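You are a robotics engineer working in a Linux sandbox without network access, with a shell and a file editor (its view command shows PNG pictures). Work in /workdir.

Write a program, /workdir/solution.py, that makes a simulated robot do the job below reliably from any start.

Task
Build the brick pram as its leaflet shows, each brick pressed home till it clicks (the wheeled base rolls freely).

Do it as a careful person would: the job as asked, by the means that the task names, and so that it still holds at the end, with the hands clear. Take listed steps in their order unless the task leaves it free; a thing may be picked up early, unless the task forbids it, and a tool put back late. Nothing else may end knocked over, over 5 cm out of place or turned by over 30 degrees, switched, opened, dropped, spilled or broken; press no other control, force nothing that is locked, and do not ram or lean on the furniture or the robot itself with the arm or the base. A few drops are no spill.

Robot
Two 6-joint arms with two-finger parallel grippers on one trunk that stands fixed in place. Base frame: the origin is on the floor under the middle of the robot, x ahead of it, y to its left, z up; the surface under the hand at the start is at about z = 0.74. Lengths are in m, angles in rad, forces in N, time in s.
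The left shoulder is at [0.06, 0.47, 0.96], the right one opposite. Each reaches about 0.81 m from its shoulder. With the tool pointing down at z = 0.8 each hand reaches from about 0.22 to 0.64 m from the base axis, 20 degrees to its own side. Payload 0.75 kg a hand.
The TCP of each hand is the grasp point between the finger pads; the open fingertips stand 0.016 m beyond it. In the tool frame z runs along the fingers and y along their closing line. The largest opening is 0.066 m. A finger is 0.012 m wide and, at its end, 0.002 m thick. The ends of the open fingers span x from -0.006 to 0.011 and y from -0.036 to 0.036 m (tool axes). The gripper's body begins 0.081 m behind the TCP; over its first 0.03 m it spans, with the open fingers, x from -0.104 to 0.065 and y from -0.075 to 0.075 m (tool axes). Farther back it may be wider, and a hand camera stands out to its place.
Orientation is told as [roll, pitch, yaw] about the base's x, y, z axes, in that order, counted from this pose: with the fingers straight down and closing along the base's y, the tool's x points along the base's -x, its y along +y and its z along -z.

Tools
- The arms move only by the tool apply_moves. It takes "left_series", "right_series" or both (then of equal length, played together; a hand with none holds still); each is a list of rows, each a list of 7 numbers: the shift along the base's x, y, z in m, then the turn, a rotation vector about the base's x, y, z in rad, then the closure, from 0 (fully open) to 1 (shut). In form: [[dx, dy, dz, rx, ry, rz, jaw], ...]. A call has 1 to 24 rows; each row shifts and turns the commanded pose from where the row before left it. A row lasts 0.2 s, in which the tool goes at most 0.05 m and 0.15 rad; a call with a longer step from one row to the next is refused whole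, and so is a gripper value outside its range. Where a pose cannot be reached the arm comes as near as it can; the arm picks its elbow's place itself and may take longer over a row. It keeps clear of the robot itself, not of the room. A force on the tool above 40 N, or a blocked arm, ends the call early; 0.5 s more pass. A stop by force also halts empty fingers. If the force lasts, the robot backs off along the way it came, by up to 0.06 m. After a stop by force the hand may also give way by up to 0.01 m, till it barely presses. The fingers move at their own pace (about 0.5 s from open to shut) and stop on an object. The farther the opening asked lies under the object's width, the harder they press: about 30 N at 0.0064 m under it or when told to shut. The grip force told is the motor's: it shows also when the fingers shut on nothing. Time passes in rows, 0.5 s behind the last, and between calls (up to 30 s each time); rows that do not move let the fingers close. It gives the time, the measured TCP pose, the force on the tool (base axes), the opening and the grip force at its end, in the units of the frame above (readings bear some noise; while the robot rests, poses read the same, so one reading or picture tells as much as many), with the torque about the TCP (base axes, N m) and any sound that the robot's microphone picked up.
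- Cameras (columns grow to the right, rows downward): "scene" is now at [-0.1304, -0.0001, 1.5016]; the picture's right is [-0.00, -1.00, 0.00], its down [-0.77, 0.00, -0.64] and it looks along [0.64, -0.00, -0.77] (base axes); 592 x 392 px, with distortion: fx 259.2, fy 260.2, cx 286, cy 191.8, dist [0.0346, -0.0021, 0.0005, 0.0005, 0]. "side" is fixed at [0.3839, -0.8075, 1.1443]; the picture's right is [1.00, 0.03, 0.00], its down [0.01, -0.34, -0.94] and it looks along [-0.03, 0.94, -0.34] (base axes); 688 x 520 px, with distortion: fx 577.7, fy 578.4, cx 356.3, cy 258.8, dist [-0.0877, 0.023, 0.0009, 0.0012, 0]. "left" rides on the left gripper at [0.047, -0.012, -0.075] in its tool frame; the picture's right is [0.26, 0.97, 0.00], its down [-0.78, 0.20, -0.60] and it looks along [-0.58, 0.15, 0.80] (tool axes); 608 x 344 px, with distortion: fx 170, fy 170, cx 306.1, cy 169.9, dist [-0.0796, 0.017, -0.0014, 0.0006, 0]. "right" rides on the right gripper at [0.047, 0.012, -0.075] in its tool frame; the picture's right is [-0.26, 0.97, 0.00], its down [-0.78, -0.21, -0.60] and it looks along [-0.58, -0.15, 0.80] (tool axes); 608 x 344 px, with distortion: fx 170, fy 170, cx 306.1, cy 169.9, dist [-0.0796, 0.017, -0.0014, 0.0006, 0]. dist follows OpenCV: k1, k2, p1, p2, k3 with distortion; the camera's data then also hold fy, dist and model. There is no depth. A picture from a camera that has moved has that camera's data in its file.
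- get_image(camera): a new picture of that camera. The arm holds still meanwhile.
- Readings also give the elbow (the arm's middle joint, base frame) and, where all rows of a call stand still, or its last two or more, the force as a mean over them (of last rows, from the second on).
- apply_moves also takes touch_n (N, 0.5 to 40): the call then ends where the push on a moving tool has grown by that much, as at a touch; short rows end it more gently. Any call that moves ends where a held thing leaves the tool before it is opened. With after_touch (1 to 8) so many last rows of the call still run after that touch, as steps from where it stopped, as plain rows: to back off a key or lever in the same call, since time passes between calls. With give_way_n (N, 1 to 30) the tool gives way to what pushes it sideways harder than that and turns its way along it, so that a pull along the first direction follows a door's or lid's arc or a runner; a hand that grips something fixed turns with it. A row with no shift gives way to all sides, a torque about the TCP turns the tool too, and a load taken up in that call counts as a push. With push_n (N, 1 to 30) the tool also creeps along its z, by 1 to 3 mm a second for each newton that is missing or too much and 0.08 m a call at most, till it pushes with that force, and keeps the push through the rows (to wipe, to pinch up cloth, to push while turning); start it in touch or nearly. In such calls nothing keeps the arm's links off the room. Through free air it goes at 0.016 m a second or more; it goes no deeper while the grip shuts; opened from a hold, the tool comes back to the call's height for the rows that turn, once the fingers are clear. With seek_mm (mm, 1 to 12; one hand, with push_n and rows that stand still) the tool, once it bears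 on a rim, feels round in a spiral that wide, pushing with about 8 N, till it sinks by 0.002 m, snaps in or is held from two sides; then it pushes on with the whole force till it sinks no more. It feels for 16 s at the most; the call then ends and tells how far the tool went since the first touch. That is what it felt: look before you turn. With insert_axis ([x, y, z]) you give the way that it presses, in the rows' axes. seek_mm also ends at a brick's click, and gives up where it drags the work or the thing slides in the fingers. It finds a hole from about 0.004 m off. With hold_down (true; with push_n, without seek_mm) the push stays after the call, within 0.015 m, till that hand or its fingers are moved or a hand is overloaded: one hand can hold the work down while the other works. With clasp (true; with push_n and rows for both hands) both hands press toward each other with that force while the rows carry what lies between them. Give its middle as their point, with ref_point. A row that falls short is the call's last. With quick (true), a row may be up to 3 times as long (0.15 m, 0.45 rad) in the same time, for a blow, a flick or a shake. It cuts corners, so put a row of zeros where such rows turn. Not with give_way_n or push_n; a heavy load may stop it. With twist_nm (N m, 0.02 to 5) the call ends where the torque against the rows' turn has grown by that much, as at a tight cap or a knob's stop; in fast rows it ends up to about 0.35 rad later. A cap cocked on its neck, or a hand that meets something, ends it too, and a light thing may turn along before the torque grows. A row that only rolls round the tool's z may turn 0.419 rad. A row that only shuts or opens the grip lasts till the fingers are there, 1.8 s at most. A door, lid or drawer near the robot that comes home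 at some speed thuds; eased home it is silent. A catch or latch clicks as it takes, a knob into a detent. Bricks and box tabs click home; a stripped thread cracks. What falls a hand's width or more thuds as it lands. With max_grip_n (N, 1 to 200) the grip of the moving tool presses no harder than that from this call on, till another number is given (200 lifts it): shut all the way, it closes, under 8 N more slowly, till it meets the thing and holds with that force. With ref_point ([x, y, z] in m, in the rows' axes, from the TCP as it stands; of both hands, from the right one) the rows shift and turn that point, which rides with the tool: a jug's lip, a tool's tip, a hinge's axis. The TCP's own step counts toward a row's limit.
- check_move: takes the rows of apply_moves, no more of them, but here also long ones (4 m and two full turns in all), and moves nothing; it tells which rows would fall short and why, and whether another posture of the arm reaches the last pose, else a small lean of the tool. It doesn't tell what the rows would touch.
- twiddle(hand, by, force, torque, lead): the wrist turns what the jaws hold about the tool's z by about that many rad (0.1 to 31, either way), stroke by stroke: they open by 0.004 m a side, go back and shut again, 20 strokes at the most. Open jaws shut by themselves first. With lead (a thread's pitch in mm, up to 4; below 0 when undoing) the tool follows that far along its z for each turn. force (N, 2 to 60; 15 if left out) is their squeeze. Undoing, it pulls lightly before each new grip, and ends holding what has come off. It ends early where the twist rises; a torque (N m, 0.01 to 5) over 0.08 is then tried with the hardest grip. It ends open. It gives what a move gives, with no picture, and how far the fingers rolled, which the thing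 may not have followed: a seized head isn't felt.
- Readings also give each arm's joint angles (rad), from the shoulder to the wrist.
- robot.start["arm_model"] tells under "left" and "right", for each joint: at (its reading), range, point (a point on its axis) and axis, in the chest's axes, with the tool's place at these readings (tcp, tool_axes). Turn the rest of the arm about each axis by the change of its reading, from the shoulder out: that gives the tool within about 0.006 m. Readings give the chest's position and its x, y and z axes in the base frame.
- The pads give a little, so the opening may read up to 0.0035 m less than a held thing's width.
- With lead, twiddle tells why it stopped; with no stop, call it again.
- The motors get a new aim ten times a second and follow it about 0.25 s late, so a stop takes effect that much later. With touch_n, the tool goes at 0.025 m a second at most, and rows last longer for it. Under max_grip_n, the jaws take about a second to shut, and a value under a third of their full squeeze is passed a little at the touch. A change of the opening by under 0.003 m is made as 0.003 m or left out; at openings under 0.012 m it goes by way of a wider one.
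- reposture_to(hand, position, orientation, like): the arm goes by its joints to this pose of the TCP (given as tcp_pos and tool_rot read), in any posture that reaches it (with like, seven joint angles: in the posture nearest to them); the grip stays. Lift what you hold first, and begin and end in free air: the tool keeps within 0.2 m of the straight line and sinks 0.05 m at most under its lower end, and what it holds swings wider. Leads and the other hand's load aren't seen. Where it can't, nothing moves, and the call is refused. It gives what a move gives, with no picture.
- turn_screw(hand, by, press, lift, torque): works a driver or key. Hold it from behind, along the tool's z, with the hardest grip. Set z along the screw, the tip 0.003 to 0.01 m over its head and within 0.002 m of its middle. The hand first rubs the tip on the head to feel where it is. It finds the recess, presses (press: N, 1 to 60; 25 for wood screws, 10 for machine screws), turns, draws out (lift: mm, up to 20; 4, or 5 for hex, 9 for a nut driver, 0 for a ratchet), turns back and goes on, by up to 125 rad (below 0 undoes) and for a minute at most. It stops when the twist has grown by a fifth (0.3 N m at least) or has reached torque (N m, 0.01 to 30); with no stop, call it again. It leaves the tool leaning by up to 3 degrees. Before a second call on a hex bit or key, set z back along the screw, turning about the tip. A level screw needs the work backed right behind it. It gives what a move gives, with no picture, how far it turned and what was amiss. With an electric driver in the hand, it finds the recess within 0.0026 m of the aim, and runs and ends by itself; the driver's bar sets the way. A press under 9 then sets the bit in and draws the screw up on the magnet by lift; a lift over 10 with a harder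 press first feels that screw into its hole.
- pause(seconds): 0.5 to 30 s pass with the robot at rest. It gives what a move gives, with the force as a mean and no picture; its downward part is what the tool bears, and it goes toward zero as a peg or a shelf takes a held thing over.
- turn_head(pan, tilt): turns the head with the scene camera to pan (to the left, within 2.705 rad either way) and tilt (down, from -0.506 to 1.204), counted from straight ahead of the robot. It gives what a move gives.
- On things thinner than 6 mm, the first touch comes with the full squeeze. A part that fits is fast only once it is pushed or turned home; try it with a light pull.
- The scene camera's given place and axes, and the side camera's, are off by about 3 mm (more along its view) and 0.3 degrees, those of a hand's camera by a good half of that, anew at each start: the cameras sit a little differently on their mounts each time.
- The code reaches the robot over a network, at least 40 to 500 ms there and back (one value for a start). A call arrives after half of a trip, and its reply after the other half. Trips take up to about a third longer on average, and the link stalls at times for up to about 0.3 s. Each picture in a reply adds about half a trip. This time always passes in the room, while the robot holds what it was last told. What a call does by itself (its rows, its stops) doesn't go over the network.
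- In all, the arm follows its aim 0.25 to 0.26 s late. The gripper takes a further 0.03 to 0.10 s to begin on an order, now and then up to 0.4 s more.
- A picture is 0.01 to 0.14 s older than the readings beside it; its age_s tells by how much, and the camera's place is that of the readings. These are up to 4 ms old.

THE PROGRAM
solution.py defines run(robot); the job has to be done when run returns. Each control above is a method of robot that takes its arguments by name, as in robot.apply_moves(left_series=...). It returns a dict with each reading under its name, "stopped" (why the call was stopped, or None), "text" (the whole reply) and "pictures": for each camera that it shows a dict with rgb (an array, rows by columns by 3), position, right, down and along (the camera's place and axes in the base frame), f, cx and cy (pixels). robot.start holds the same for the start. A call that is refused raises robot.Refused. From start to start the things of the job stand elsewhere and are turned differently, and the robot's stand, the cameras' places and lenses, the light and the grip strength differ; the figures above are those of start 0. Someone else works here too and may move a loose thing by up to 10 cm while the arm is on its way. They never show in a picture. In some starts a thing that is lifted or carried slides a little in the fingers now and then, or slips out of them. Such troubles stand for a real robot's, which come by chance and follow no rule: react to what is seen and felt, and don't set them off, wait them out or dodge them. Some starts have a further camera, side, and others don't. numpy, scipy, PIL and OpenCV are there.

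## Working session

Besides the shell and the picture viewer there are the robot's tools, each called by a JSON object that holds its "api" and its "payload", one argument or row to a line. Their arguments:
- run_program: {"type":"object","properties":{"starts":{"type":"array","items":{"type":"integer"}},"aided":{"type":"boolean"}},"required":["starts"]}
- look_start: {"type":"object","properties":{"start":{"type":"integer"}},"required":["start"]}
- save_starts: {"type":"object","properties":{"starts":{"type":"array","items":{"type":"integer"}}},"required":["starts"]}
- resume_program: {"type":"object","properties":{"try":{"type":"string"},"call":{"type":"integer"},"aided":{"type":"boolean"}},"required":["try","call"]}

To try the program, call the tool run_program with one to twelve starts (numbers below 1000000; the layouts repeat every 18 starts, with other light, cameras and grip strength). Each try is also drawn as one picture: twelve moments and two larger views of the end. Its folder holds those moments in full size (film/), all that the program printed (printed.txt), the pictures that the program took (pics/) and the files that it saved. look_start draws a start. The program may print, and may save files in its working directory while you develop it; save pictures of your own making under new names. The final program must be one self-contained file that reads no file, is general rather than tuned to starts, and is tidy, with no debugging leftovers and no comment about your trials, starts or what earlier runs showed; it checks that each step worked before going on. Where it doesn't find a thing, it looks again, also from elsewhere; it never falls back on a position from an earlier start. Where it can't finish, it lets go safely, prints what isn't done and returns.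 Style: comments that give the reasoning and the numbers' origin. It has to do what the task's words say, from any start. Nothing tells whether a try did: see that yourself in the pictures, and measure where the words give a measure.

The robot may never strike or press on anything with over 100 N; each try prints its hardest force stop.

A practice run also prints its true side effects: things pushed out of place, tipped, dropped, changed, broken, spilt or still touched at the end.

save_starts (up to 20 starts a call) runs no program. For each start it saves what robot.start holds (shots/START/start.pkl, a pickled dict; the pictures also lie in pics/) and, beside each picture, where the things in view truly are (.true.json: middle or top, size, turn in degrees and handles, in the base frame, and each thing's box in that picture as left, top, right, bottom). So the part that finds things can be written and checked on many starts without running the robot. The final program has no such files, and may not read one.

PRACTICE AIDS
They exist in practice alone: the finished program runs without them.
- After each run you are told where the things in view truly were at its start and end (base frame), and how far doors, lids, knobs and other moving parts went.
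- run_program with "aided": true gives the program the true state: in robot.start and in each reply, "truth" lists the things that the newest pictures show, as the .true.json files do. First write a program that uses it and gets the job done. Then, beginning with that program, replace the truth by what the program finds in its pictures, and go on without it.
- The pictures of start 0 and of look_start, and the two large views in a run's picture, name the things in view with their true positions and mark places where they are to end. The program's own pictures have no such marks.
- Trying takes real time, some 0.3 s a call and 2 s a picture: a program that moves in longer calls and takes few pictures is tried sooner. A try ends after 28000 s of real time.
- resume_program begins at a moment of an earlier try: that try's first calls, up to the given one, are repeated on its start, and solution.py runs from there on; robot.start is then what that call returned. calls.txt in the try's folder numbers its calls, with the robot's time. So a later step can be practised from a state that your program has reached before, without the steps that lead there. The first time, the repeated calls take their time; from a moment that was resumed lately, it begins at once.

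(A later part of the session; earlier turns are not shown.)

```bash
cd /workdir; cat src/a_head.py src/d_survey.py src/i_main.py
```

```text
"""Builds the brick pram of the leaflet, brick by brick, in the leaflet's order.

For each brick the scene camera surveys the table, an arm and a grip are chosen that suit both
the brick and its place, and the hand camera guides the pick and the setting down.  The arms are
too soft to be trusted to a millimetre, so all fine work goes by the pose of the held brick
against the pram, both measured in one picture.  Then the brick is pressed till it clicks.

Units are m, rad and N.  Poses are 4 x 4 matrices, small changes of pose are 6-vectors (shift,
rotation vector).
"""
import itertools
from collections import namedtuple

import cv2
import numpy as np
from scipy.ndimage import gaussian_filter1d
from scipy.optimize import linear_sum_assignment
from scipy.spatial import ConvexHull, KDTree
from scipy.spatial.transform import Rotation

MM = 0.001
DEG = np.pi / 180
X, Y, Z = np.eye(3)


class Setback(Exception):
    """A step did not work out; the robot tidies up, looks again and plans anew."""


class Misfit(Setback):
    """A setback that may be due to the brick beneath."""


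# ---------------------------------------------------------------------------------------------
# Poses
# ---------------------------------------------------------------------------------------------

def turn(vector):
    return cv2.Rodrigues(np.asarray(vector, float))[0]


def rotvec(R):
    return Rotation.from_matrix(R).as_rotvec()


def pose(R=np.eye(3), p=(0, 0, 0)):
    T = np.eye(4)
    T[:3, :3], T[:3, 3] = R, p
    return T


def inverse(T):
    return pose(T[:3, :3].T, -T[:3, :3].T @ T[:3, 3])


def apply(T, points):
    return points @ T[:3, :3].T + T[:3, 3]


def nudged(T, change):
    """T after a change that is given in its own axes."""
    return T @ pose(turn(change[3:]), change[:3])


def offset(A, B):
    """The change that takes A to B, in A's axes."""
    D = inverse(A) @ B
    return np.r_[D[:3, 3], rotvec(D[:3, :3])]


def moved(T, shift=(0, 0, 0), yaw=0.0):
    """T shifted along the base's axes and turned about the vertical through its origin."""
    return pose(turn(Z * yaw) @ T[:3, :3], T[:3, 3] + shift)


def levelled(T, up=Z):
    """T tilted so that its direction up is vertical."""
    return pose(turn(np.cross(T[:3, :3] @ up, Z)) @ T[:3, :3], T[:3, 3])


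def spread(shift, angle):
    return np.array([shift] * 3 + [angle] * 3)


def unit(v):
    return v / np.linalg.norm(v)


def ramp(value, low, high):
    return np.clip((value - low) / (high - low), 0, 1)


# ---------------------------------------------------------------------------------------------
# The table as the scene camera sees it
# ---------------------------------------------------------------------------------------------

TABLE_Z = 0.74                  # as the task gives it
BOARD_Z = TABLE_Z + 9 * MM      # the board on which the set is laid out
# The part of the table that the arms reach, beyond the robot's own platform (x from, x to, y).
REACH_NEAR, REACH_FAR, REACH_WIDE = 0.19, 0.74, 0.70
PLATFORM_Z = 0.85
CLEAR_Z = BOARD_Z + 0.16        # with its TCP this high a hand passes over the finished pram


def meets_platform(points):
    return ((points[:, 0] < REACH_NEAR) & (points[:, 2] < PLATFORM_Z)).any()


class Item:
    """A loose brick.  inspected: a hand camera has seen which one it is and how it lies, and
    that overrules the scene camera.  riding: it lies on the pram."""

    def __init__(self, kind, T, inspected=False, riding=False):
        self.kind, self.pose, self.inspected, self.riding = kind, T, inspected, riding
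        self.shape = SHAPES[kind]

    def middle(self):
        return apply(self.pose, Z * self.kind.height / 2)

    def upright(self):
        return self.pose[2, 2] > 0.9


class Table:
    def __init__(self):
        self.board = None               # its corners (x, y)
        self.built = []                 # the slots that are filled
        self.pram = pram_shape([])
        self.pram_pose = None
        self.items = []
        self.doubtful = None            # a slot whose brick may have been left on the pram
        self.rider = None               # that brick's pose on the pram, if it lies there loose
        self.phantoms = []              # items that a hand camera did not find

    def inside_board(self, point):
        """The point's distance from the board's edge; below 0 beside the board."""
        return cv2.pointPolygonTest(self.board, (float(point[0]), float(point[1])), True)

    def level(self, point):
        return BOARD_Z if self.inside_board(point) > 0 else TABLE_Z

    def wheel_margin(self):
        return min(map(self.inside_board, apply(self.pram_pose, TREADS)))

    def on_wheels(self, T):
        """The pram's pose T, set down on its wheels, which may have rolled off the board."""
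        T = levelled(T)
        heights = [BOARD_Z if self.inside_board(tread) > -5 * MM else TABLE_Z
                   for tread in apply(T, TREADS)]
        along, across, T[2, 3] = np.linalg.lstsq(np.c_[TREADS[:, :2], np.ones(4)], heights,
                                                 rcond=None)[0]
        return T @ pose(turn((across, -along, 0))) @ pose(p=Z * DECK_HEIGHT)

    def is_clear(self, grip, T, ignore=None, margin=3 * MM):
        """Whether the open gripper gets down to a thing at T without touching anything else."""
        points = apply(T @ grip.tool, gripper_points(grip.opening))
        points = np.vstack([points + Z * height for height in (0, 12 * MM)])
        if points[:, 2].min() < TABLE_Z or meets_platform(points):
            return False
        things = [(item.shape, item.pose) for item in self.items if item is not ignore]
        if ignore is not self.pram:
            things.append((self.pram, self.pram_pose))
        for shape, at in things:
            near = points[(np.linalg.norm(points - at[:3, 3], axis=1) < 0.11)
                          & (points[:, 2] < apply(at, shape.corners())[:, 2].max() + 0.01)]
            if len(near) and shape.distance(apply(inverse(at), near)).min() < margin:
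                return False
        return True

    def is_free(self, shape, T, ignore, margin):
        """Whether the shape can stand at T, on the board and apart from everything else."""
        corners = apply(T, shape.corners())
        outline = cv2.convexHull(np.float32(corners[:, :2]))[:, 0]
        if min(self.inside_board(corner) for corner in outline) < 12 * MM:
            return False
        others = [apply(item.pose, item.shape.corners())
                  for item in self.items if item is not ignore]
        if ignore is not self.pram:
            others.append(apply(self.pram_pose, self.pram.corners()))
        for other in others:
            theirs = cv2.convexHull(np.float32(other[:, :2]))[:, 0]
            for polygon, points in ((outline, theirs), (theirs, outline)):
                if any(cv2.pointPolygonTest(polygon, point.tolist(), True) > -margin
                       for point in points):
                    return False
        return True

    def missing(self):
        return [slot for line in LEAFLET for slot in line if slot not in self.built]

    def fill(self, slot):
        print(f"Fitted the {slot}.")
        self.built.append(slot)
        self.pram = pram_shape(self.built)
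        self.doubtful, self.phantoms = None, []

    def doubt_last(self):
        """Has the brick that was fitted last looked at again."""
        self.doubtful = self.built.pop() if self.built else None
        self.pram = pram_shape(self.built)

    def pram_shapes(self):
        """What the pram may look like."""
        return [self.pram] + ([pram_shape(self.built + [self.doubtful])] if self.doubtful else [])

    def survey(self, view):
        self._limit(view, REACH_FAR)
        colour = view.board_colour()
        if colour is None:
            raise Setback("the board is not in view")
        view.sort_colours(colour)
        self._find_board(view)
        self._limit(view, self.board[:, 0].max() + 0.02)    # the leaflet lies behind the board
        top = np.vstack([self._patch(view, "table", 0.15), self._patch(view, "board")])
        view.blind[:] = 1
        fill_hull(view.blind, top, 0)
        self._find_pram(view)
        taken = grown(view.silhouette(self.pram, self.pram_pose), 1) + grown(view.blind, 1)
        view.blind[:] = 0
        for phantom in self.phantoms:
            view.colours[phantom.kind.colour] *= 1 - view.silhouette(phantom.shape, phantom.pose)
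        known, self.items = self.items, []
        for colour in ("blue", "red", "pink", "yellow", "white", "dark"):
            if colour == "dark":    # as are the pram's shadow and the blurred border of blue
                shadow = pram_shape([]), moved(self.pram_pose, Z * (DECK_THICKNESS - DECK_HEIGHT))
                blue = [(it.shape, it.pose) for it in self.items if it.kind.colour == "blue"]
                taken += sum(grown(view.silhouette(*thing), 2) for thing in [shadow] + blue)
            view.colours[colour] *= taken == 0
            self._find_bricks(view, colour, known)

    def search(self, view):
        """Adds the bricks of the next one's colour that a hand camera sees near the board."""
        colour, known, self.items = self.missing()[0].kind.colour, self.items, []
        view.blind = np.maximum(view.blind, grown(view.silhouette(self.pram, self.pram_pose), 8))
        view.colours[colour] *= 1 - view.blind
        self._find_bricks(view, colour, known)
        found = [item for item in self.items if self.inside_board(item.middle()) > -0.1]
        self.items = found + [old for old in known if old.kind.colour != colour or all(
            np.linalg.norm(old.middle() - item.middle()) > 0.025 for item in found)]

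    @staticmethod
    def _limit(view, far):
        corners = [(x, y * REACH_WIDE, TABLE_Z) for x in (REACH_NEAR, far) for y in (-1, 0, 1)]
        view.blind[:] = 1
        fill_hull(view.blind, view.project(np.eye(4), np.array(corners)), 0)

    @staticmethod
    def _patch(view, colour, share=1):
        """The border of a colour's largest patch, and of those with this share of its size."""
        mask = np.uint8(view.colours[colour] * (1 - view.blind) > 0.5)
        mask = cv2.morphologyEx(mask, cv2.MORPH_OPEN, np.ones((3, 3), np.uint8))
        _, labels = cv2.connectedComponents(grown(mask, 2))
        sizes = np.bincount(labels[mask > 0], minlength=1)
        if sizes.max() < 1000:
            raise Setback(f"the {colour} is not in view")
        large = np.isin(labels, np.flatnonzero(sizes >= share * sizes.max()))
        return cv2.convexHull(cv2.findNonZero(mask * large))[:, 0]

    def _find_board(self, view):
        border = self._patch(view, "board")
        points = np.float32([view.on_level(pixel, BOARD_Z)[:2] for pixel in border])
        self.board = cv2.boxPoints(cv2.minAreaRect(points))

    def _find_pram(self, view):
        if self.pram_pose is None:
            self.pram_pose = pose(p=(*self.board.mean(0), BOARD_Z + DECK_HEIGHT))
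        # The bare base looks the same from both ends; its end next to the robot gets the hood.
        widest, sightings = 180 if len(self.built) > 3 else 80, []
        for shape in self.pram_shapes():
            sighting = Sighting(self.pram_pose, 0, 0)
            for yaws, radius in (([0], 0.3), (range(-widest, widest + 1, 10), 0.03),
                                 (range(-6, 7, 2), 0.01)):
                sighting = spot(view, shape, sighting.pose, np.array(yaws) * DEG, radius)
            sightings.append(sighting)
        best = max(sightings, key=lambda sighting: sighting.score)
        if best.fill < (0 if self.doubtful else 0.3):
            raise Setback("the pram is not in view")
        self.pram_pose = self.on_wheels(best.pose)

    def _patch_fits(self, view, pixel, kinds):
        """How well each kind of brick explains the patch round a pixel."""
        fits = {}
        for kind in dict.fromkeys(kinds):
            point = view.on_level(pixel, BOARD_Z + BRICK / 2)
            point = view.on_level(pixel, self.level(point) + kind.height / 2)
            sighting = Sighting(pose(p=point - Z * kind.height / 2), 0, 0)
            span = 360 // len(symmetries(kind))
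            for yaws, radius in ((range(0, span, 15), 0.02), (range(-9, 10, 3), 0.004)):
                sighting = spot(view, SHAPES[kind], sighting.pose, np.array(yaws) * DEG, radius)
            fits[kind] = sighting
        return fits

    def _find_bricks(self, view, colour, known):
        """Peels a colour's patches off the picture, the largest first, and then deals the
        missing bricks out to them so that they fit best on the whole."""
        kinds = [slot.kind for slot in self.missing() if slot.kind.colour == colour]
        for item in known:
            if item.inspected and item.kind in kinds:
                kinds.remove(item.kind)
                self.items.append(item)
                view.colours[colour] *= 1 - grown(view.silhouette(item.shape, item.pose), 3)
        places = []
        for _ in range(len(kinds) + 6 if kinds else 0):
            patches = np.uint8(cv2.blur(view.colours[colour], (3, 3)) > 0.4)
            count, labels, stats, _ = cv2.connectedComponentsWithStats(patches)
            if count < 2:
                break
            patch = labels == 1 + stats[1:, cv2.CC_STAT_AREA].argmax()
            fits = self._patch_fits(view, np.argwhere(patch).mean(0)[::-1], kinds)
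            kind = max(fits, key=lambda kind: fits[kind].score)
            covered = grown(view.silhouette(SHAPES[kind], fits[kind].pose), 2)
            if fits[kind].fill > -0.3 and covered[patch].any():
                places.append(fits)
            else:
                covered = grown(np.float32(patch), 1)
            view.colours[colour] *= 1 - covered
        if places:
            scores = [[fits[kind].score for kind in kinds] for fits in places]
            self.items += [Item(kinds[j], places[i][kinds[j]].pose)
                           for i, j in zip(*linear_sum_assignment(scores, maximize=True))]


# ---------------------------------------------------------------------------------------------
# The whole job
# ---------------------------------------------------------------------------------------------

MOST_PLANS = 20         # without getting on by a brick


class Builder:
    def __init__(self, robot):
        self.robot = robot
        self.hands = [Hand(robot, "left"), Hand(robot, "right")]
        self.table = Table()
        self.planner = Planner(self.table, self.hands)
        self.vain_searches = 0

    def park(self):
        for hand in self.hands:
            if not hand.parked:
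                hand.park()

    def survey(self):
        self.park()
        self.table.survey(View(self.robot.get_image(camera="scene")["pictures"]["scene"]))

    def search(self):
        """Looks for the next brick from over the board, and gives a plan for it.  If it is not
        there, it is sought by turns behind the pram and in its own slot."""
        table = self.table
        table.phantoms = []
        for hand in self.hands:
            for ahead in (0.04, 0.16):
                place = (min(table.board[:, 0].min() + ahead, 0.52),
                         hand.kinematics.points[SHOULDER, 1] / 2, CLEAR_Z + 0.03)
                hand.travel(pose(TOOL_DOWN, place))
                table.search(hand.look())
            hand.park()
            plan = self.planner.next_plan()
            if plan:
                return plan
        self.vain_searches += 1
        plan = self.vain_searches % 2 and self.planner.pram_aside()
        if plan:
            return plan
        table.doubtful, table.rider = table.missing()[0], None
        raise Setback("the brick is not in view or out of reach")

    def carry_out(self, plan):
        if plan.slot and plan.item is self.table.pram:
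            return Review(self.table, plan).run()
        Pickup(self.table, plan).run()
        if plan.slot:
            return Fitting(self.table, plan).run()
        put_down(plan.hand, plan.grip, plan.goal)
        if plan.item is self.table.pram:
            self.table.pram_pose = plan.goal
        else:
            self.table.doubtful = None

    def put_back(self, plan):
        """Takes a held brick up over the pram and back to the board."""
        hand, table, item = plan.hand, self.table, plan.item
        hand.ease()
        hand.rise(max(apply(table.pram_pose, table.pram.corners())[:, 2].max() + 0.04
                      - hand.tool[2, 3], 0.025))
        goal = item.pose
        if item.riding:
            spot = next(self.planner.free_spots(item, goal), goal[:3, 3])
            goal = self.planner.set_on(item, levelled(goal)[:3, :3], spot)
        put_down(hand, plan.grip, goal)
        table.doubtful = None

    def tidy_up(self, plan):
        """After a setback: sets down what is held and takes the hand away."""
        hand = plan.hand
        try:
            if hand.held is not None and hand.width > plan.grip.width - 4 * MM:
                if not hand.docked and plan.item is not self.table.pram:
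                    return self.put_back(plan)
                lower(hand, plan.grip)
        except Setback as setback:
            print(f"It could not be put back: {setback}.")
        let_go(hand, max(hand.width, plan.grip.opening))

    def work(self):
        """Makes one plan and carries it out."""
        self.survey()
        plan = self.planner.next_plan() or self.search()
        try:
            self.carry_out(plan)
        except Setback as setback:
            kind = BASE if plan.item is self.table.pram else plan.item.kind
            self.planner.failures.append((plan.hand, kind, plan.grip))
            self.tidy_up(plan)
            if isinstance(setback, Misfit) and not self.table.doubtful:
                self.table.doubt_last()
            raise

    def run(self):
        self.robot.turn_head(pan=0.0, tilt=0.98)    # the middle of the table, from the head
        most, plans = 0, 0
        while self.table.missing() and plans < MOST_PLANS:
            slot = self.table.missing()[0]
            try:
                self.work()
            except Setback as setback:
                print(f"Setback at the {slot}: {setback}.")
            plans = 0 if len(self.table.built) > most else plans + 1
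            most = max(most, len(self.table.built))
        try:
            self.park()
        except Setback as setback:
            print(f"The hands could not be parked: {setback}.")
        missing = self.table.missing()
        print("Not fitted: " + ", ".join(map(str, missing)) if missing else "The pram is built.")


def run(robot):
    Builder(robot).run()
```

```bash
cd /workdir; cat src/g_plan.py
```

```text
# ---------------------------------------------------------------------------------------------
# Grips and plans
# ---------------------------------------------------------------------------------------------

# tool: the tool's pose in the thing's frame.  entry: how far the fingertips reach under its top.
Grip = namedtuple("Grip", "tool width opening entry tilt")
Plan = namedtuple("Plan", "cost hand item grip goal slot")

# The hand leans about its closing line, with its camera on the high side.  That brings the wrist
# nearer to the shoulder and lets the camera look down on the studs.
TILTS = np.array([20, 28, 12, 35, 3, -8]) * DEG
# At these the camera, which looks across the fingers at 35 degrees, also sees a brick's side.
FLAT_TILTS = np.array([12, 3, -8, -18, -26]) * DEG
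LONGEST_STRETCH = 0.583     # shoulder to wrist; the arm is straight at 0.606
PRAM_MARGIN = 0.07          # from the board's front edge to the pram's middle
PRAM_NEAREST = 0.375        # then a hand that leans back from its hood clears the robot's platform
WHEEL_MARGIN = 0.011        # no work is done on a pram with a wheel nearer to an edge than this


def make_grip(middle, closing, up, tilt, width, top, lowest):
    """The grip whose pads are on the vertical through middle, with the fingertips' low corner
    at the height lowest.  All in the thing's frame; heights run along up."""
    outward = np.cross(closing, -up)
    R = np.array([outward, closing, -up]).T @ turn(Y * tilt)
    corner = TIP_HALF_WIDTH * abs(np.sin(tilt))
    tip = middle + up * (lowest + corner - middle @ up)
    tip += outward * min(top - lowest, 10 * MM) / 2 * np.tan(tilt)
    return Grip(pose(R, tip - R @ TIP), width, min(FULL_OPENING, width + 12 * MM), top - lowest,
                tilt)


def slot_grips(slot):
    """The grips with which a brick can go into its slot."""
    kind, closing = slot.kind, slot.pose[:3, :3].T @ slot.closing
    # Pads that close along y let the pram tip about them, so they stay inside its axles.
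    x = slot.pose[0, 3]
    inward = (np.clip(x, -26 * MM, 26 * MM) - x) * slot.closing[1]
    # A pad that stood out beyond a thin brick's side would catch on the neighbour there.
    middle = np.array([inward, 2.5 * MM * slot.berth[1], 0]) @ slot.pose[:3, :3]
    # The fingertips must end above the studs beneath, or at least above the bricks beneath.
    lowest = 1.8 * MM if kind.height == PLATE else STUD_HEIGHT + 2.5 * MM
    grips = [make_grip(middle, side * closing, Z, tilt, 2 * np.abs(closing) @ half_size(kind),
                       kind.height, lowest)
             for side in (1, -1) for tilt in (FLAT_TILTS if slot.slim else TILTS)]
    # Fingers that leant toward the neighbour would come down on its ends.
    return [grip for grip in grips if not slot.abuts or (slot.pose @ grip.tool)[0, 2] > 0]


def seesaw_presses(slot):
    """One finger stands on the handle and the other 2 mm over the hood, as the brick goes home.
    The pram tips only till the hood meets that finger, and as the axle is near the handle, that
    gets four fifths of the push.  A second hand on the hood would keep the pram from rolling,
    and a push of 1 N along it pries the handle off.  A long brick bears the fingertip between
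    two studs, a round one bears its low corner on the rim of its stud."""
    single = slot.studs == 1
    handle = slot.pose[:3, 3] + Z * (slot.kind.height + STUD_HEIGHT) \
        - X * single * (STUD_RADIUS + STUD_BORE) / 2
    hood = HOOD_STUD + Z * 2 * MM + Y * handle[1]
    closing, opening = unit(handle - hood), np.linalg.norm(handle - hood) - TIP_THICKNESS
    up, presses = np.cross(closing, Y), []
    for side, tilt in itertools.product((1, -1), FLAT_TILTS):
        middle = (handle + hood) / 2 + Y * single * side * TIP_HALF_WIDTH * np.sign(tilt)
        press = make_grip(middle, side * closing, up, tilt, 0, middle @ up, middle @ up)
        presses.append(press._replace(width=opening, opening=opening))
    return presses


def top_presses(slot):
    """The ways to set the fingertips on a brick in its slot, in the pram's frame.  The low corner
    of the shut fingers bears between the studs, well inside the axles."""
    if slot.overhangs:
        return seesaw_presses(slot)
    corner = np.clip(slot.pose[:3, 3], -29.5 * MM, 29.5 * MM)
    top, presses = slot.pose[2, 3] + slot.kind.height, []
    for side, tilt in itertools.product((1, -1), TILTS):
        closing = side * (X if slot.slim else Y)
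        middle = corner + np.cross(Z, closing) * TIP_HALF_WIDTH * np.sign(tilt)
        presses.append(make_grip(middle, closing, Z, tilt, 0, top, top))
    return presses


def resting_axis(kind, T):
    """Which way is up in the frame of a brick that lies at T."""
    up = T[2, :3]
    if kind.form == "round" and abs(up[2]) < 0.7:
        return unit(up * (1, 1, 0))
    return np.sign(up) * (np.abs(up) == np.abs(up).max())


def loose_grips(kind, T, tilts):
    """The grips on the middle of a brick, however it lies."""
    half, up = half_size(kind), resting_axis(kind, T)
    middle, reach = Z * half[2], np.abs(up) @ half
    axes = [(axis, 2 * axis @ half) for axis in ((Y,) if kind.form == "slope" else (X, Y))]
    if kind.form == "round":
        axes = [(same[:3, 0], 2 * ROUND_RADIUS) for same in symmetries(kind)[:6]]
        if not up[2]:
            axes, reach = [(np.cross(up, Z), 2 * ROUND_RADIUS)], ROUND_RADIUS
    lowest = middle @ up + max(-4.5 * MM, 1.8 * MM - reach)
    return [make_grip(middle, side * axis, up, tilt, width, middle @ up + reach, lowest)
            for axis, width in axes if abs(axis @ up) < 0.1 for side in (1, -1) for tilt in tilts]


def pram_grips(built, doubtful):
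    """The grips across the highest part that is as wide as the pram.  The fingers are lined up
    over the side walls and over any brick in doubt, which they have to get past."""
    tops = [(slot.pose[2, 3] + BRICK, slot.pose[0, 3]) for slot in built
            if slot.kind.across == 2 and slot.kind.along == 4]
    top, x = max(tops + [(0, 0)], key=lambda at: (round(at[0] / MM), -abs(at[1])))
    walls = [slot.pose[2, 3] + BRICK for slot in built if slot.kind == BLUE_1X4]
    if doubtful and abs(doubtful.pose[0, 3] - x) < 2.5 * PITCH:
        walls.append(doubtful.pose[2, 3] + BRICK)
    return [make_grip(X * np.clip(x, -26 * MM, 26 * MM), side * Y, Z, tilt * DEG,
                      2 * half_size(BASE)[1], max(walls + [top]), top - 10 * MM)
            for side in (1, -1) for tilt in (20, 10, 30, 0, 36, 42)]


class Planner:
    def __init__(self, table, hands):
        self.table, self.hands = table, hands
        self.failures = []      # (hand, kind, grip) of plans that did not work out

    def _cost(self, hand, kind, grip, start, goal):
        """Lower is better; None if the arm is too short."""
        stretches = [hand.stretch(moved(T @ grip.tool, Z * 0.015)) for T in (start, goal)]
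        if max(stretches) > LONGEST_STRETCH:
            return None
        repeats = sum(1 + 2 * np.allclose(grip.tool, old.tool, atol=0.01)
                      for who, what, old in self.failures if who is hand and what == kind)
        return (5 * max(0, stretches[0] - 0.55) + 10 * max(0, stretches[1] - 0.54)
                + 0.4 * abs(abs(grip.tilt) - TILTS[0]) + 0.2 * (grip.tilt < 0) + 0.05 * repeats
                + 0.3 * np.linalg.norm(goal[:3, 3] - start[:3, 3])
                + 0.005 * (3 - np.trace(start[:3, :3].T @ goal[:3, :3])))

    @staticmethod
    def _has_room(hand, T):
        """Whether the hand can be at T and above it and be corrected there: with roll to spare,
        and with the wrist bent, as a straight one cannot turn the hand sideways."""
        solutions = [hand.kinematics.solve(hand.as_read(moved(T, Z * z))) for z in (0, 0.05)]
        return all(angles is not None and abs(angles[5]) < 2.75 and angles[4] > 0.25
                   for angles in solutions)

    @staticmethod
    def _can_press(plan):
        """A hard push is commanded 3 cm deep, and the robot cuts short a command that would meet
        its platform.  The pram may roll 15 mm toward that meanwhile."""
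        T = plan.hand.as_read(moved(plan.goal @ plan.grip.tool, (-0.015, 0, -0.03)))
        return not meets_platform(apply(T, gripper_points(plan.grip.opening)))

    def _first_sound(self, plans, start=None):
        """The cheapest of the plans that passes the slower checks.  start: the thing's pose, if
        it is not the item's."""
        for plan in sorted((plan for plan in plans if plan.cost is not None),
                           key=lambda plan: plan.cost):
            at = plan.item.pose if start is None else start
            if (self.table.is_clear(plan.grip, at, plan.item)
                    and (self._can_press(plan) if plan.slot
                         else self.table.is_clear(plan.grip, plan.goal, plan.item))
                    and all(self._has_room(plan.hand, T @ plan.grip.tool)
                            for T in (at, plan.goal))):
                return plan
        return None

    def direct(self, slots, items, start=None, pram_pose=None):
        """A plan to take one of the upright items straight to one of the slots.  start and
        pram_pose stand in for the poses that the item and the pram have now."""
        plans, pram_pose = [], self.table.pram_pose if pram_pose is None else pram_pose
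        for slot, item in itertools.product(slots, items):
            at = item.pose if start is None else start
            for hand, grip, same in itertools.product(self.hands, slot_grips(slot),
                                                      symmetries(slot.kind)):
                grip = grip._replace(tool=same @ grip.tool)
                goal = pram_pose @ slot.pose @ inverse(same)
                plans.append(Plan(self._cost(hand, item.kind, grip, at, goal), hand, item, grip,
                                  goal, slot))
        return self._first_sound(plans, start)

    def free_spots(self, item, near):
        """The free places on the board for an item, the nearest first.  The lane in which the
        pram rolls is left out; the pram would also hide a brick there."""
        (x0, y0), (x1, y1) = self.table.board.min(0), self.table.board.max(0)
        spots = [np.array([x, y, BOARD_Z]) for x in np.arange(x0 + 0.045, x1 - 0.04, 0.04)
                 for y in np.arange(y0 + 0.045, y1 - 0.04, 0.04) if abs(y) > 0.1]
        spots.sort(key=lambda spot: np.linalg.norm(spot - near[:3, 3]))
        return (spot for spot in spots if self.table.is_free(item.shape, pose(p=spot), item, 0.025))

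    @staticmethod
    def set_on(item, R, spot):
        """The pose of an item that is turned by R, with its middle over a spot that it touches."""
        T = pose(R, spot - R[:, 2] * item.kind.height / 2)
        return moved(T, Z * (spot[2] - apply(T, item.shape.corners())[:, 2].min()))

    def shift(self, item, helps):
        """A plan to put a brick that is hemmed in, turned badly or out of reach elsewhere, at a
        pose that helps."""
        grips = loose_grips(item.kind, item.pose, TILTS)
        level = turn(np.cross(item.pose[:3, :3] @ resting_axis(item.kind, item.pose), Z))
        for spot in self.free_spots(item, item.pose):
            plans = []
            for yaw in np.arange(-135, 181, 45) * DEG:
                goal = self.set_on(item, turn(Z * yaw) @ level @ item.pose[:3, :3], spot)
                if self.table.is_free(item.shape, goal, item, 0.02) and helps(goal):
                    plans += [Plan(self._cost(hand, item.kind, grip, item.pose, goal), hand, item,
                                   grip, goal, None) for hand in self.hands for grip in grips]
            plan = self._first_sound(plans)
            if plan:
                return plan
        return None

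    def stand_up(self, item, start):
        """A plan to give a fallen brick a quarter turn toward upright: the hand takes it leaning
        one way and puts it down leaning the other way.  The gripper's body allows 40 degrees each
        way; the brick drops the rest by itself."""
        grips = [grip for grip in loose_grips(item.kind, start, np.array([40, -40]) * DEG)
                 if (start[:3, :3] @ turn(grip.tool[:3, 1] * -2 * grip.tilt))[2, 2]
                 > start[2, 2] + 0.5 and self.table.is_clear(grip, start, item)]
        for spot in itertools.islice(self.free_spots(item, start), 12 if grips else 0):
            plans = []
            for grip, hand, yaw in itertools.product(grips, self.hands, range(-150, 181, 30)):
                R = turn(Z * yaw * DEG) @ start[:3, :3] @ turn(grip.tool[:3, 1] * -2 * grip.tilt)
                goal = self.set_on(item, R, spot)
                if self.table.is_free(item.shape, goal, item, 0.02):
                    plans.append(Plan(self._cost(hand, item.kind, grip, start, goal), hand, item,
                                      grip, goal, None))
            plan = self._first_sound(plans, start)
            if plan:
                return plan
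        return None

    def pram_move(self, gain, helps=None):
        """A plan to bring the pram to where both arms reach it best, or else to the best pose
        that helps.  None if it stands safely and would not come nearer by gain."""
        table = self.table

        def farthest(T):
            return max(np.linalg.norm((T[:3, 3] - hand.kinematics.points[SHOULDER])[:2])
                       for hand in self.hands)

        front = max(table.board[:, 0].min() + PRAM_MARGIN, PRAM_NEAREST)
        goals = sorted((pose(p=(front + x, y, BOARD_Z + DECK_HEIGHT))
                        for x in np.arange(0, 0.16, 0.015) for y in np.arange(-0.15, 0.16, 0.015)),
                       key=farthest)
        T, grips = table.pram_pose, pram_grips(table.built, table.doubtful)
        safe = table.wheel_margin() > 2 * WHEEL_MARGIN and T[0, 0] > np.cos(20 * DEG)
        for goal in goals:
            if safe and farthest(T) < farthest(goal) + gain:
                return None
            if table.is_free(table.pram, goal, table.pram, 0.03) and (not helps or helps(goal)):
                plan = self._first_sound(
                    [Plan(self._cost(hand, BASE, grip, T, goal), hand, table.pram, grip, goal, None)
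                     for hand in self.hands for grip in grips], T)
                if plan:
                    return plan
        return None

    def pram_aside(self):
        """A plan to uncover what lies behind the pram."""
        y = self.table.pram_pose[1, 3]
        return self.pram_move(-1, lambda T: abs(T[1, 3] - y) > 4 * PITCH)

    def review(self, T):
        """A plan to press from above on the doubtful brick, with the pram at T."""
        pram, slot = self.table.pram, self.table.doubtful
        plans = [Plan(self._cost(hand, BASE, grip, T, T), hand, pram, grip, T, slot)
                 for hand in self.hands for grip in top_presses(slot)]
        return self._first_sound(plans, T)

    @staticmethod
    def _is_easy(plan):
        """Whether the plan would hold with the pram a centimetre farther off."""
        return plan and plan.hand.stretch(plan.goal @ plan.grip.tool) < LONGEST_STRETCH - 0.01

    def next_plan(self):
        """What to do next, or None if the next brick isn't seen or can't be had."""
        table = self.table
        if table.doubtful and table.rider is None:
            return (table.wheel_margin() < WHEEL_MARGIN and self.pram_move(0)
                    or self.review(table.pram_pose)
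                    or self.pram_move(-0.08, lambda T: self._is_easy(self.review(T)))
                    or self.pram_move(-0.03))
        slots = next(filter(None, ([slot for slot in line if slot not in table.built]
                                   for line in LEAFLET)))
        items = [item for item in table.items if item.kind == slots[0].kind]
        if table.doubtful:
            slots = [table.doubtful]
            items = [Item(slots[0].kind, table.pram_pose @ table.rider, True, riding=True)]
        if not items:
            return None
        upright = [item for item in items if item.upright()]

        def within_easy_reach(pram_pose):
            return self._is_easy(self.direct(slots, upright, pram_pose=pram_pose))

        # Once it carries bricks, the pram is moved only if it has got well out of place or if
        # that brings a slot within reach.
        plan = None if table.doubtful else self.pram_move(0.07 if table.built else 0.02)
        plan = plan or self.direct(slots, upright)
        if upright and not table.doubtful:
            plan = plan or self.pram_move(0.02, within_easy_reach)
        for item in items:
            if item.upright():
                plan = plan or self.shift(item, lambda T: self.direct(slots, [item], T))
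            else:
                plan = plan or self.stand_up(item, item.pose) \
                    or self.shift(item, lambda T: self.stand_up(item, T))
        return plan or self.pram_move(-0.05, within_easy_reach) or self.pram_move(0.01)
```

```bash
cd /workdir; sed -n 1,330p src/h_skills.py
```

```text
# ---------------------------------------------------------------------------------------------
# Picking up and putting down
# ---------------------------------------------------------------------------------------------

CARRY_HEIGHT = 0.04     # over the loose bricks, yet so low that one that slips stays near


def tolerance(x, y, z, *angles):
    """From millimetres and degrees."""
    return np.r_[np.array([x, y, z]) * MM, np.array(angles) * DEG]


def find_again(view, shapes, T, radii=(0.035,), guesses=()):
    """The pose of a known thing, with one of these shapes, within a few centimetres of T or near
    one of the further guesses."""
    fits, yaws = [], np.arange(-15, 16, 5) * DEG
    for shape in shapes:
        for guess in [spot(view, shape, T, yaws, radius).pose for radius in radii] + [T, *guesses]:
            seen = locate(view, shape, guess, spread(6 * MM, 4 * DEG))
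            fits.append((support(view, shape, seen), shape, seen))
    found, shape, seen = max(fits, key=lambda fit: (fit[0] - 0.3).sum())
    if found.mean() < 0.4:
        raise Setback("it is not where it was")
    return count_studs(view, shape, seen)


def identify(view, item, kinds, level, slant):
    """From afar, bricks of one colour look alike and a fallen one like an upright one.  From
    close by, the colour suggests what lies there and the edges decide, as gloss can wash a
    colour out.  Gives the kind, its pose as seen and the level pose that it was sought from."""
    foot, guesses = pose(p=(*item.middle()[:2], level)), []
    for kind in dict.fromkeys(kinds):
        for rest in rests(kind):
            span = 360 // len(symmetries(kind)) if abs(rest[2, 2]) > 0.9 else 360
            for first in range(0, span, 90):
                yaws = np.arange(first, min(span, first + 90), 15) * DEG
                guesses.append((kind, spot(view, SHAPES[kind], foot @ rest, yaws, 0.03)))
    least = max(0.6 * max(sighting.score for _, sighting in guesses), 20)
    guesses = [(kind, spot(view, SHAPES[kind], rough.pose, np.arange(-9, 10, 3) * DEG, 0.006).pose)
               for kind, rough in guesses if rough.score > least]
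    shifts = [0] if guesses else [0, -0.012, 0.012]
    guesses += [(item.kind, moved(item.pose, (x, y, 0))) for x in shifts for y in shifts]
    fits = []
    for kind, guess in guesses:
        shape, upright = SHAPES[kind], guess[2, 2] > 0.9
        sigma = spread(6 * MM, slant) + np.r_[0, 0, 0, np.abs(guess[2, :2]) * 5 * DEG, 0]
        try:
            seen = count_studs(view, shape, locate(view, shape, guess, sigma))
            found, holes = support(view, shape, seen), support(view, shape, seen, [STUD_HOLE])
            colour = spot(view, shape, seen, [0], MM)
        except Setback:
            continue
        # The holes in the studs of an upright brick show plainly, unless it is black.
        if upright and kind.colour != "dark" and (holes - 0.6).sum() < 0:
            continue
        if found.mean() > 0.52 - 0.25 * min(colour.fill + 0.4, 0):
            likely = 1 if upright else 0.4      # few bricks have fallen over
            fits.append((likely * (found - 0.6).sum() + 0.02 * colour.score, kind, seen, guess))
    return max(fits, key=lambda fit: fit[0])[1:] if fits else None


class Approach:
    """Guides the empty hand to the planned grip on a thing."""

    def __init__(self, table, plan, shape, T):
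        self.table, self.hand, self.grip = table, plan.hand, plan.grip
        self.shape, self.pose, self.up = shape, T, T[2, :3]
        # A brick on the board's edge or loose on the pram may lie aslant, and then tells nothing
        # of where down is.
        sides = [table.inside_board(corner) for corner in apply(T, shape.corners())]
        self.riding = plan.item is not table.pram and plan.item.riding
        self.level = (min(sides) > 3 * MM or max(sides) < -3 * MM) and not self.riding
        # A level frame between the fingertips: x toward the camera, y along the closing line.
        self.tips = pose(turn(Y * -self.grip.tilt) @ np.diag([1, -1, -1]), TIP)

    def goal(self, height=0.0):
        return self.pose @ self.grip.tool @ self.tips @ pose(p=Z * height)

    def go(self, height, pace=0.012):
        self.hand.travel(self.goal(height) @ inverse(self.tips), pace=pace)

    def sight(self, height, again=True):
        """For Hand.line_up.  The thing may have been nudged sideways, but it lies as it did."""
        if again:
            view, guess = self.hand.look(), levelled(self.pose, self.up)
            seen = locate(view, self.shape, guess, spread(2.5 * MM, 2.5 * DEG))
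            self.pose = self.hand.register(seen, guess, level=False, axes=Z)
            if support(view, self.shape, self.pose).mean() < 0.4:
                raise Setback("it is no longer where it was")
        return self.goal(height), self.tips

    def come_near(self):
        """Goes to 3 cm over the thing."""
        hand = self.hand
        if hand.closure:
            hand.open_to(FULL_OPENING)
        near = self.goal(self.grip.entry + 0.03) @ inverse(self.tips)
        path = [moved(near, Z * 0.05), near]
        if hand.stretch(path[0]) > 0.595:
            path[0][:3, 3] -= 0.03 * unit(hand.kinematics.wrist(near) * (1, 1, 0))
        hand.travel(*path)

    def settle(self):
        """Goes to just over the studs."""
        above = self.grip.entry + STUD_HEIGHT + 4 * MM
        self.go(above)
        self.sight(above)
        if not self.hand.line_up(lambda again: self.sight(above, again), 0,
                                 tolerance(2.3, 1.7, 2.3, 2, 2.3, 2.3), 4):
            raise Setback("the hand does not settle over it")


class Pickup(Approach):
    """Takes a loose brick or the pram."""

    def __init__(self, table, plan):
        self.item, self.is_pram = plan.item, plan.item is table.pram
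        thing = (table.pram, table.pram_pose) if self.is_pram else (plan.item.shape, plan.item.pose)
        super().__init__(table, plan, *thing)

    def run(self):
        hand, grip = self.hand, self.grip
        self.table.rider = None     # if this fails, the pram has to be reviewed anew
        self.come_near()
        seen = self.recognise() if self.is_pram or self.item.inspected else self.inspect()
        self.pose = hand.register(seen, self.pose, self.level)
        self.up = self.pose[2, :3]
        self.settle()
        if grip.opening < FULL_OPENING:
            hand.open_to(grip.opening)
        else:
            self.thread()
        self.go(0, pace=0.004)
        self.sight(0)
        depth = 0.65 if grip.entry < 6 * MM else 1.1
        if not hand.line_up(lambda again: self.sight(0, again), 0,
                            tolerance(1.6, 2.3, depth, 2, 2.3, 3), 4):
            raise Setback("the fingers do not get down beside it")
        miss, _ = hand.miss(self.goal(), self.tips)
        hand.open_to(0)
        if abs(hand.width + MM - grip.width) > 3 * MM:      # the pads give by about 1 mm
            raise Setback("the fingers did not close on it")
        # The pads have centred it and set it square to their closing line.
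        hand.held = nudged(self.tips, -miss * (1, 0, 1, 0, 1, 0)) @ inverse(self.tips) \
            @ inverse(grip.tool)
        hand.docked = self.riding

    def recognise(self):
        """Gives the pose of the pram or of a brick that has been inspected.  That holds for one
        try, since the fingers may upset it."""
        if not self.is_pram:
            self.item.inspected = False
        view, shapes = self.hand.look(), self.table.pram_shapes() if self.is_pram else [self.shape]
        seen = find_again(view, shapes, self.pose)
        self.shape = max(shapes, key=lambda shape: (support(view, shape, seen) - 0.5).sum())
        return seen

    def inspect(self):
        """Looks whether the brick is what and where the survey took it to be, if need be from
        farther aside, where gloss does not wash it out.  Gives its pose."""
        hand, item = self.hand, self.item
        kinds = [slot.kind for slot in self.table.missing() if slot.kind.colour == item.kind.colour]
        for aside in (0, 0.03, 0.03):
            tool = moved(hand.tool, unit(hand.tool[:3, 0] * (1, 1, 0)) * aside)
            if aside and self.table.is_clear(self.grip, tool @ inverse(self.grip.tool), item, 0.01):
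                hand.travel(tool)
            fit = identify(hand.look(), item, kinds, self.table.level(item.middle()),
                           (4 if self.level else 7) * DEG)
            if fit:
                break
        else:
            self.table.phantoms.append(item)
            raise Setback("it is not where it was")
        kind, seen, resting = fit
        seen, resting = min(((seen @ same, resting @ same) for same in symmetries(kind)),
                            key=lambda pair: -np.trace(pair[0][:3, :3].T @ item.pose[:3, :3]))
        as_planned = kind == item.kind and np.linalg.norm(offset(item.pose, seen)[3:]) < 30 * DEG
        found = self.item = Item(kind, resting, inspected=not as_planned)
        found.pose = moved(resting, (item.middle() - found.middle()) * (1, 1, 0))
        self.table.items = [found] + [other for other in self.table.items if other is not item]
        if not as_planned:
            raise Setback(f"from close by it is a {kind.name} that lies otherwise")
        self.pose = found.pose
        return seen

    def thread(self):
        """Across four studs the open fingers have only 1.2 mm to spare on each side."""
        inside, drop = self.grip.entry - 2 * MM, 6 * MM
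        for _ in range(6):
            self.hand.line_up(lambda again: self.sight(inside, again), drop,
                              tolerance(1.6, 0.45, 1.2, 1, 2, 1.4), 4)
            miss, _ = self.hand.miss(self.goal(inside), self.tips)
            self.hand.sink(self.goal(), self.tips, miss[2] + 1.5 * MM)
            miss, _ = self.hand.miss(*self.sight(inside))
            if miss[2] < 0.8 * MM and abs(miss[1]) < 1.8 * MM:
                return
            self.go(inside + drop)
            self.sight(inside)
        raise Setback("the fingers do not get over its ends")


def check_hold(hand, grip):
    if hand.width < grip.width - 4 * MM:
        hand.held = None
        raise Setback("it slipped out of the fingers")


def let_go(hand, opening):
    hand.ease()
    hand.open_to(opening)
    hand.held, hand.docked = None, False
    hand.rise(0.03)


def lift_off(hand):
    """Raises what has been gripped to the height for carrying, or off the pram."""
    hand.rise(max(BOARD_Z + CARRY_HEIGHT + 0.012 - hand.tool[2, 3], 0.025))
    hand.docked = False


def lower(hand, grip):
    """Lowers the held thing till it stands, by feel, as that height is known only roughly."""
    for _ in range(20):
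        check_hold(hand, grip)
        height = hand.tool[2, 3]
        hand.travel(moved(hand.tool, Z * -4 * MM), pace=0.003)
        if hand.tool[2, 3] > height - 1.3 * MM:
            break


def put_down(hand, grip, goal):
    lift_off(hand)
    tool = goal @ inverse(hand.held)
    here = hand.tool
    height = max(here[2, 3], tool[2, 3] + CARRY_HEIGHT)
    hand.travel(moved(here, Z * (height - here[2, 3])), moved(tool, Z * (height - tool[2, 3])),
                pace=0.025)
    hand.travel(moved(tool, Z * 10 * MM), pace=0.012)
    lower(hand, grip)
    let_go(hand, grip.opening)


# ---------------------------------------------------------------------------------------------
# Fitting a brick
# ---------------------------------------------------------------------------------------------

# Studs enter a brick only within about 0.65 mm of the right place; it then drops by 0.9 mm.
CATCH, DROP = 0.65 * MM, 0.9 * MM
LANDING = 0.55 * MM     # the scatter of a brick's place as it is set down
ERRORS = np.linspace(-1.5, 1.5, 61) * MM    # that the camera may make along the pram


def catches(error):
    """The chance that the studs catch a brick that is so far off."""
    return 0.8 * np.exp(-(error / CATCH) ** 4)


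def bell(value, width):
    return np.exp(-0.5 * (value / width) ** 2)


class Fitting:
    """Takes the held brick to its slot and presses it home."""

    def __init__(self, table, plan):
        self.table, self.hand, self.grip, self.slot = table, plan.hand, plan.grip, plan.slot
        self.shape, self.gripped = SHAPES[plan.slot.kind], plan.hand.held
        self.pram_pose, self.pram_support = table.pram_pose, 0.7
        # Turns the brick's frame so that it has the pram's axes when the brick is in place.
        self.square = pose(plan.goal[:3, :3].T @ table.pram_pose[:3, :3])
        # The camera's error, as measured on bricks that had gone home: it is larger when it looks
        # along the pram, and the edge of a neighbour draws that of the brick.
        self.usual_error = (0.5 * self.slot.abuts - 0.35 * self.slot.tips_pram) * MM
        self.likelihoods = bell(ERRORS - self.usual_error,
                                (0.4 if self.slot.closing[1] else 0.3) * MM)
        self.clicks, self.pops = plan.hand.clicks, plan.hand.pops
        # The brick is set down on the side away from any neighbour and slid across the pram, by
        # this much more than the camera says.
        self.side = np.sign(self.slot.pose[1, 3]) or 1
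        self.doubt = (1.8 if self.slot.slim else 1.0) * MM
        # Heights are seen up to 1.3 mm off, so they are judged against those seen on the studs.
        self.heights, self.hand_on_studs = [], plan.hand.read_pose[2, 3]

    @property
    def on_studs(self):
        return np.median(self.heights or [STUD_HEIGHT])

    def seat(self, height=0.0):
        return self.pram_pose @ pose(p=self.slot.pose[:3, 3] + Z * height)

    def carried(self):
        return self.hand.held @ self.square

    def gap(self):
        return offset(self.seat(), self.hand.tool @ self.carried())

    def clicked(self):
        return self.hand.clicks > self.clicks

    def sunk(self):
        gap = self.gap()
        return np.linalg.norm(gap[:2]) < 2.5 * MM \
            and -2.5 * MM < gap[2] < max(STUD_HEIGHT / 2, self.on_studs - 2.6 * MM)

    def see_brick(self, view):
        """Each fit starts from the pose in which the brick was gripped, or the small errors of
        fit upon fit would add up.  A brick that has slid in the fingers is sought afresh."""
        hand, shape = self.hand, self.shape
        view.screens = [(self.table.pram, self.pram_pose, 0)]
        guess = hand.tool @ self.gripped
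        seen = locate(view, shape, guess, spread(1.5 * MM, 2.5 * DEG))
        if np.linalg.norm(offset(guess, seen)[:3]) > 2.5 * MM \
                or support(view, shape, seen).mean() < 0.5:
            seen = max(seen, locate(view, shape, seen, spread(4 * MM, 6 * DEG)),
                       key=lambda T: support(view, shape, T).mean())
            self.gripped = inverse(hand.tool) @ seen
        hand.held = inverse(hand.tool) @ seen
        view.screens = [(shape, seen, 0.7 * MM)]
        return seen

    def tipped(self):
        """The poses of a pram that has tipped under the brick, or hangs from it by its handle."""
        angles = (-8, 8, 16, 24) if self.hand.docked and self.slot.overhangs else ()
        return [self.hand.tool @ self.carried() @ pose(turn(Y * angle * DEG))
                @ pose(p=-self.slot.pose[:3, 3] - Z * STUD_HEIGHT) for angle in angles]

    def look(self):
        """Measures brick and pram.  Gives whether the pram stands on its four wheels, as a brick
        that touches it may tip it or lift it, or None if it is not found then."""
        hand, pram = self.hand, self.table.pram
```

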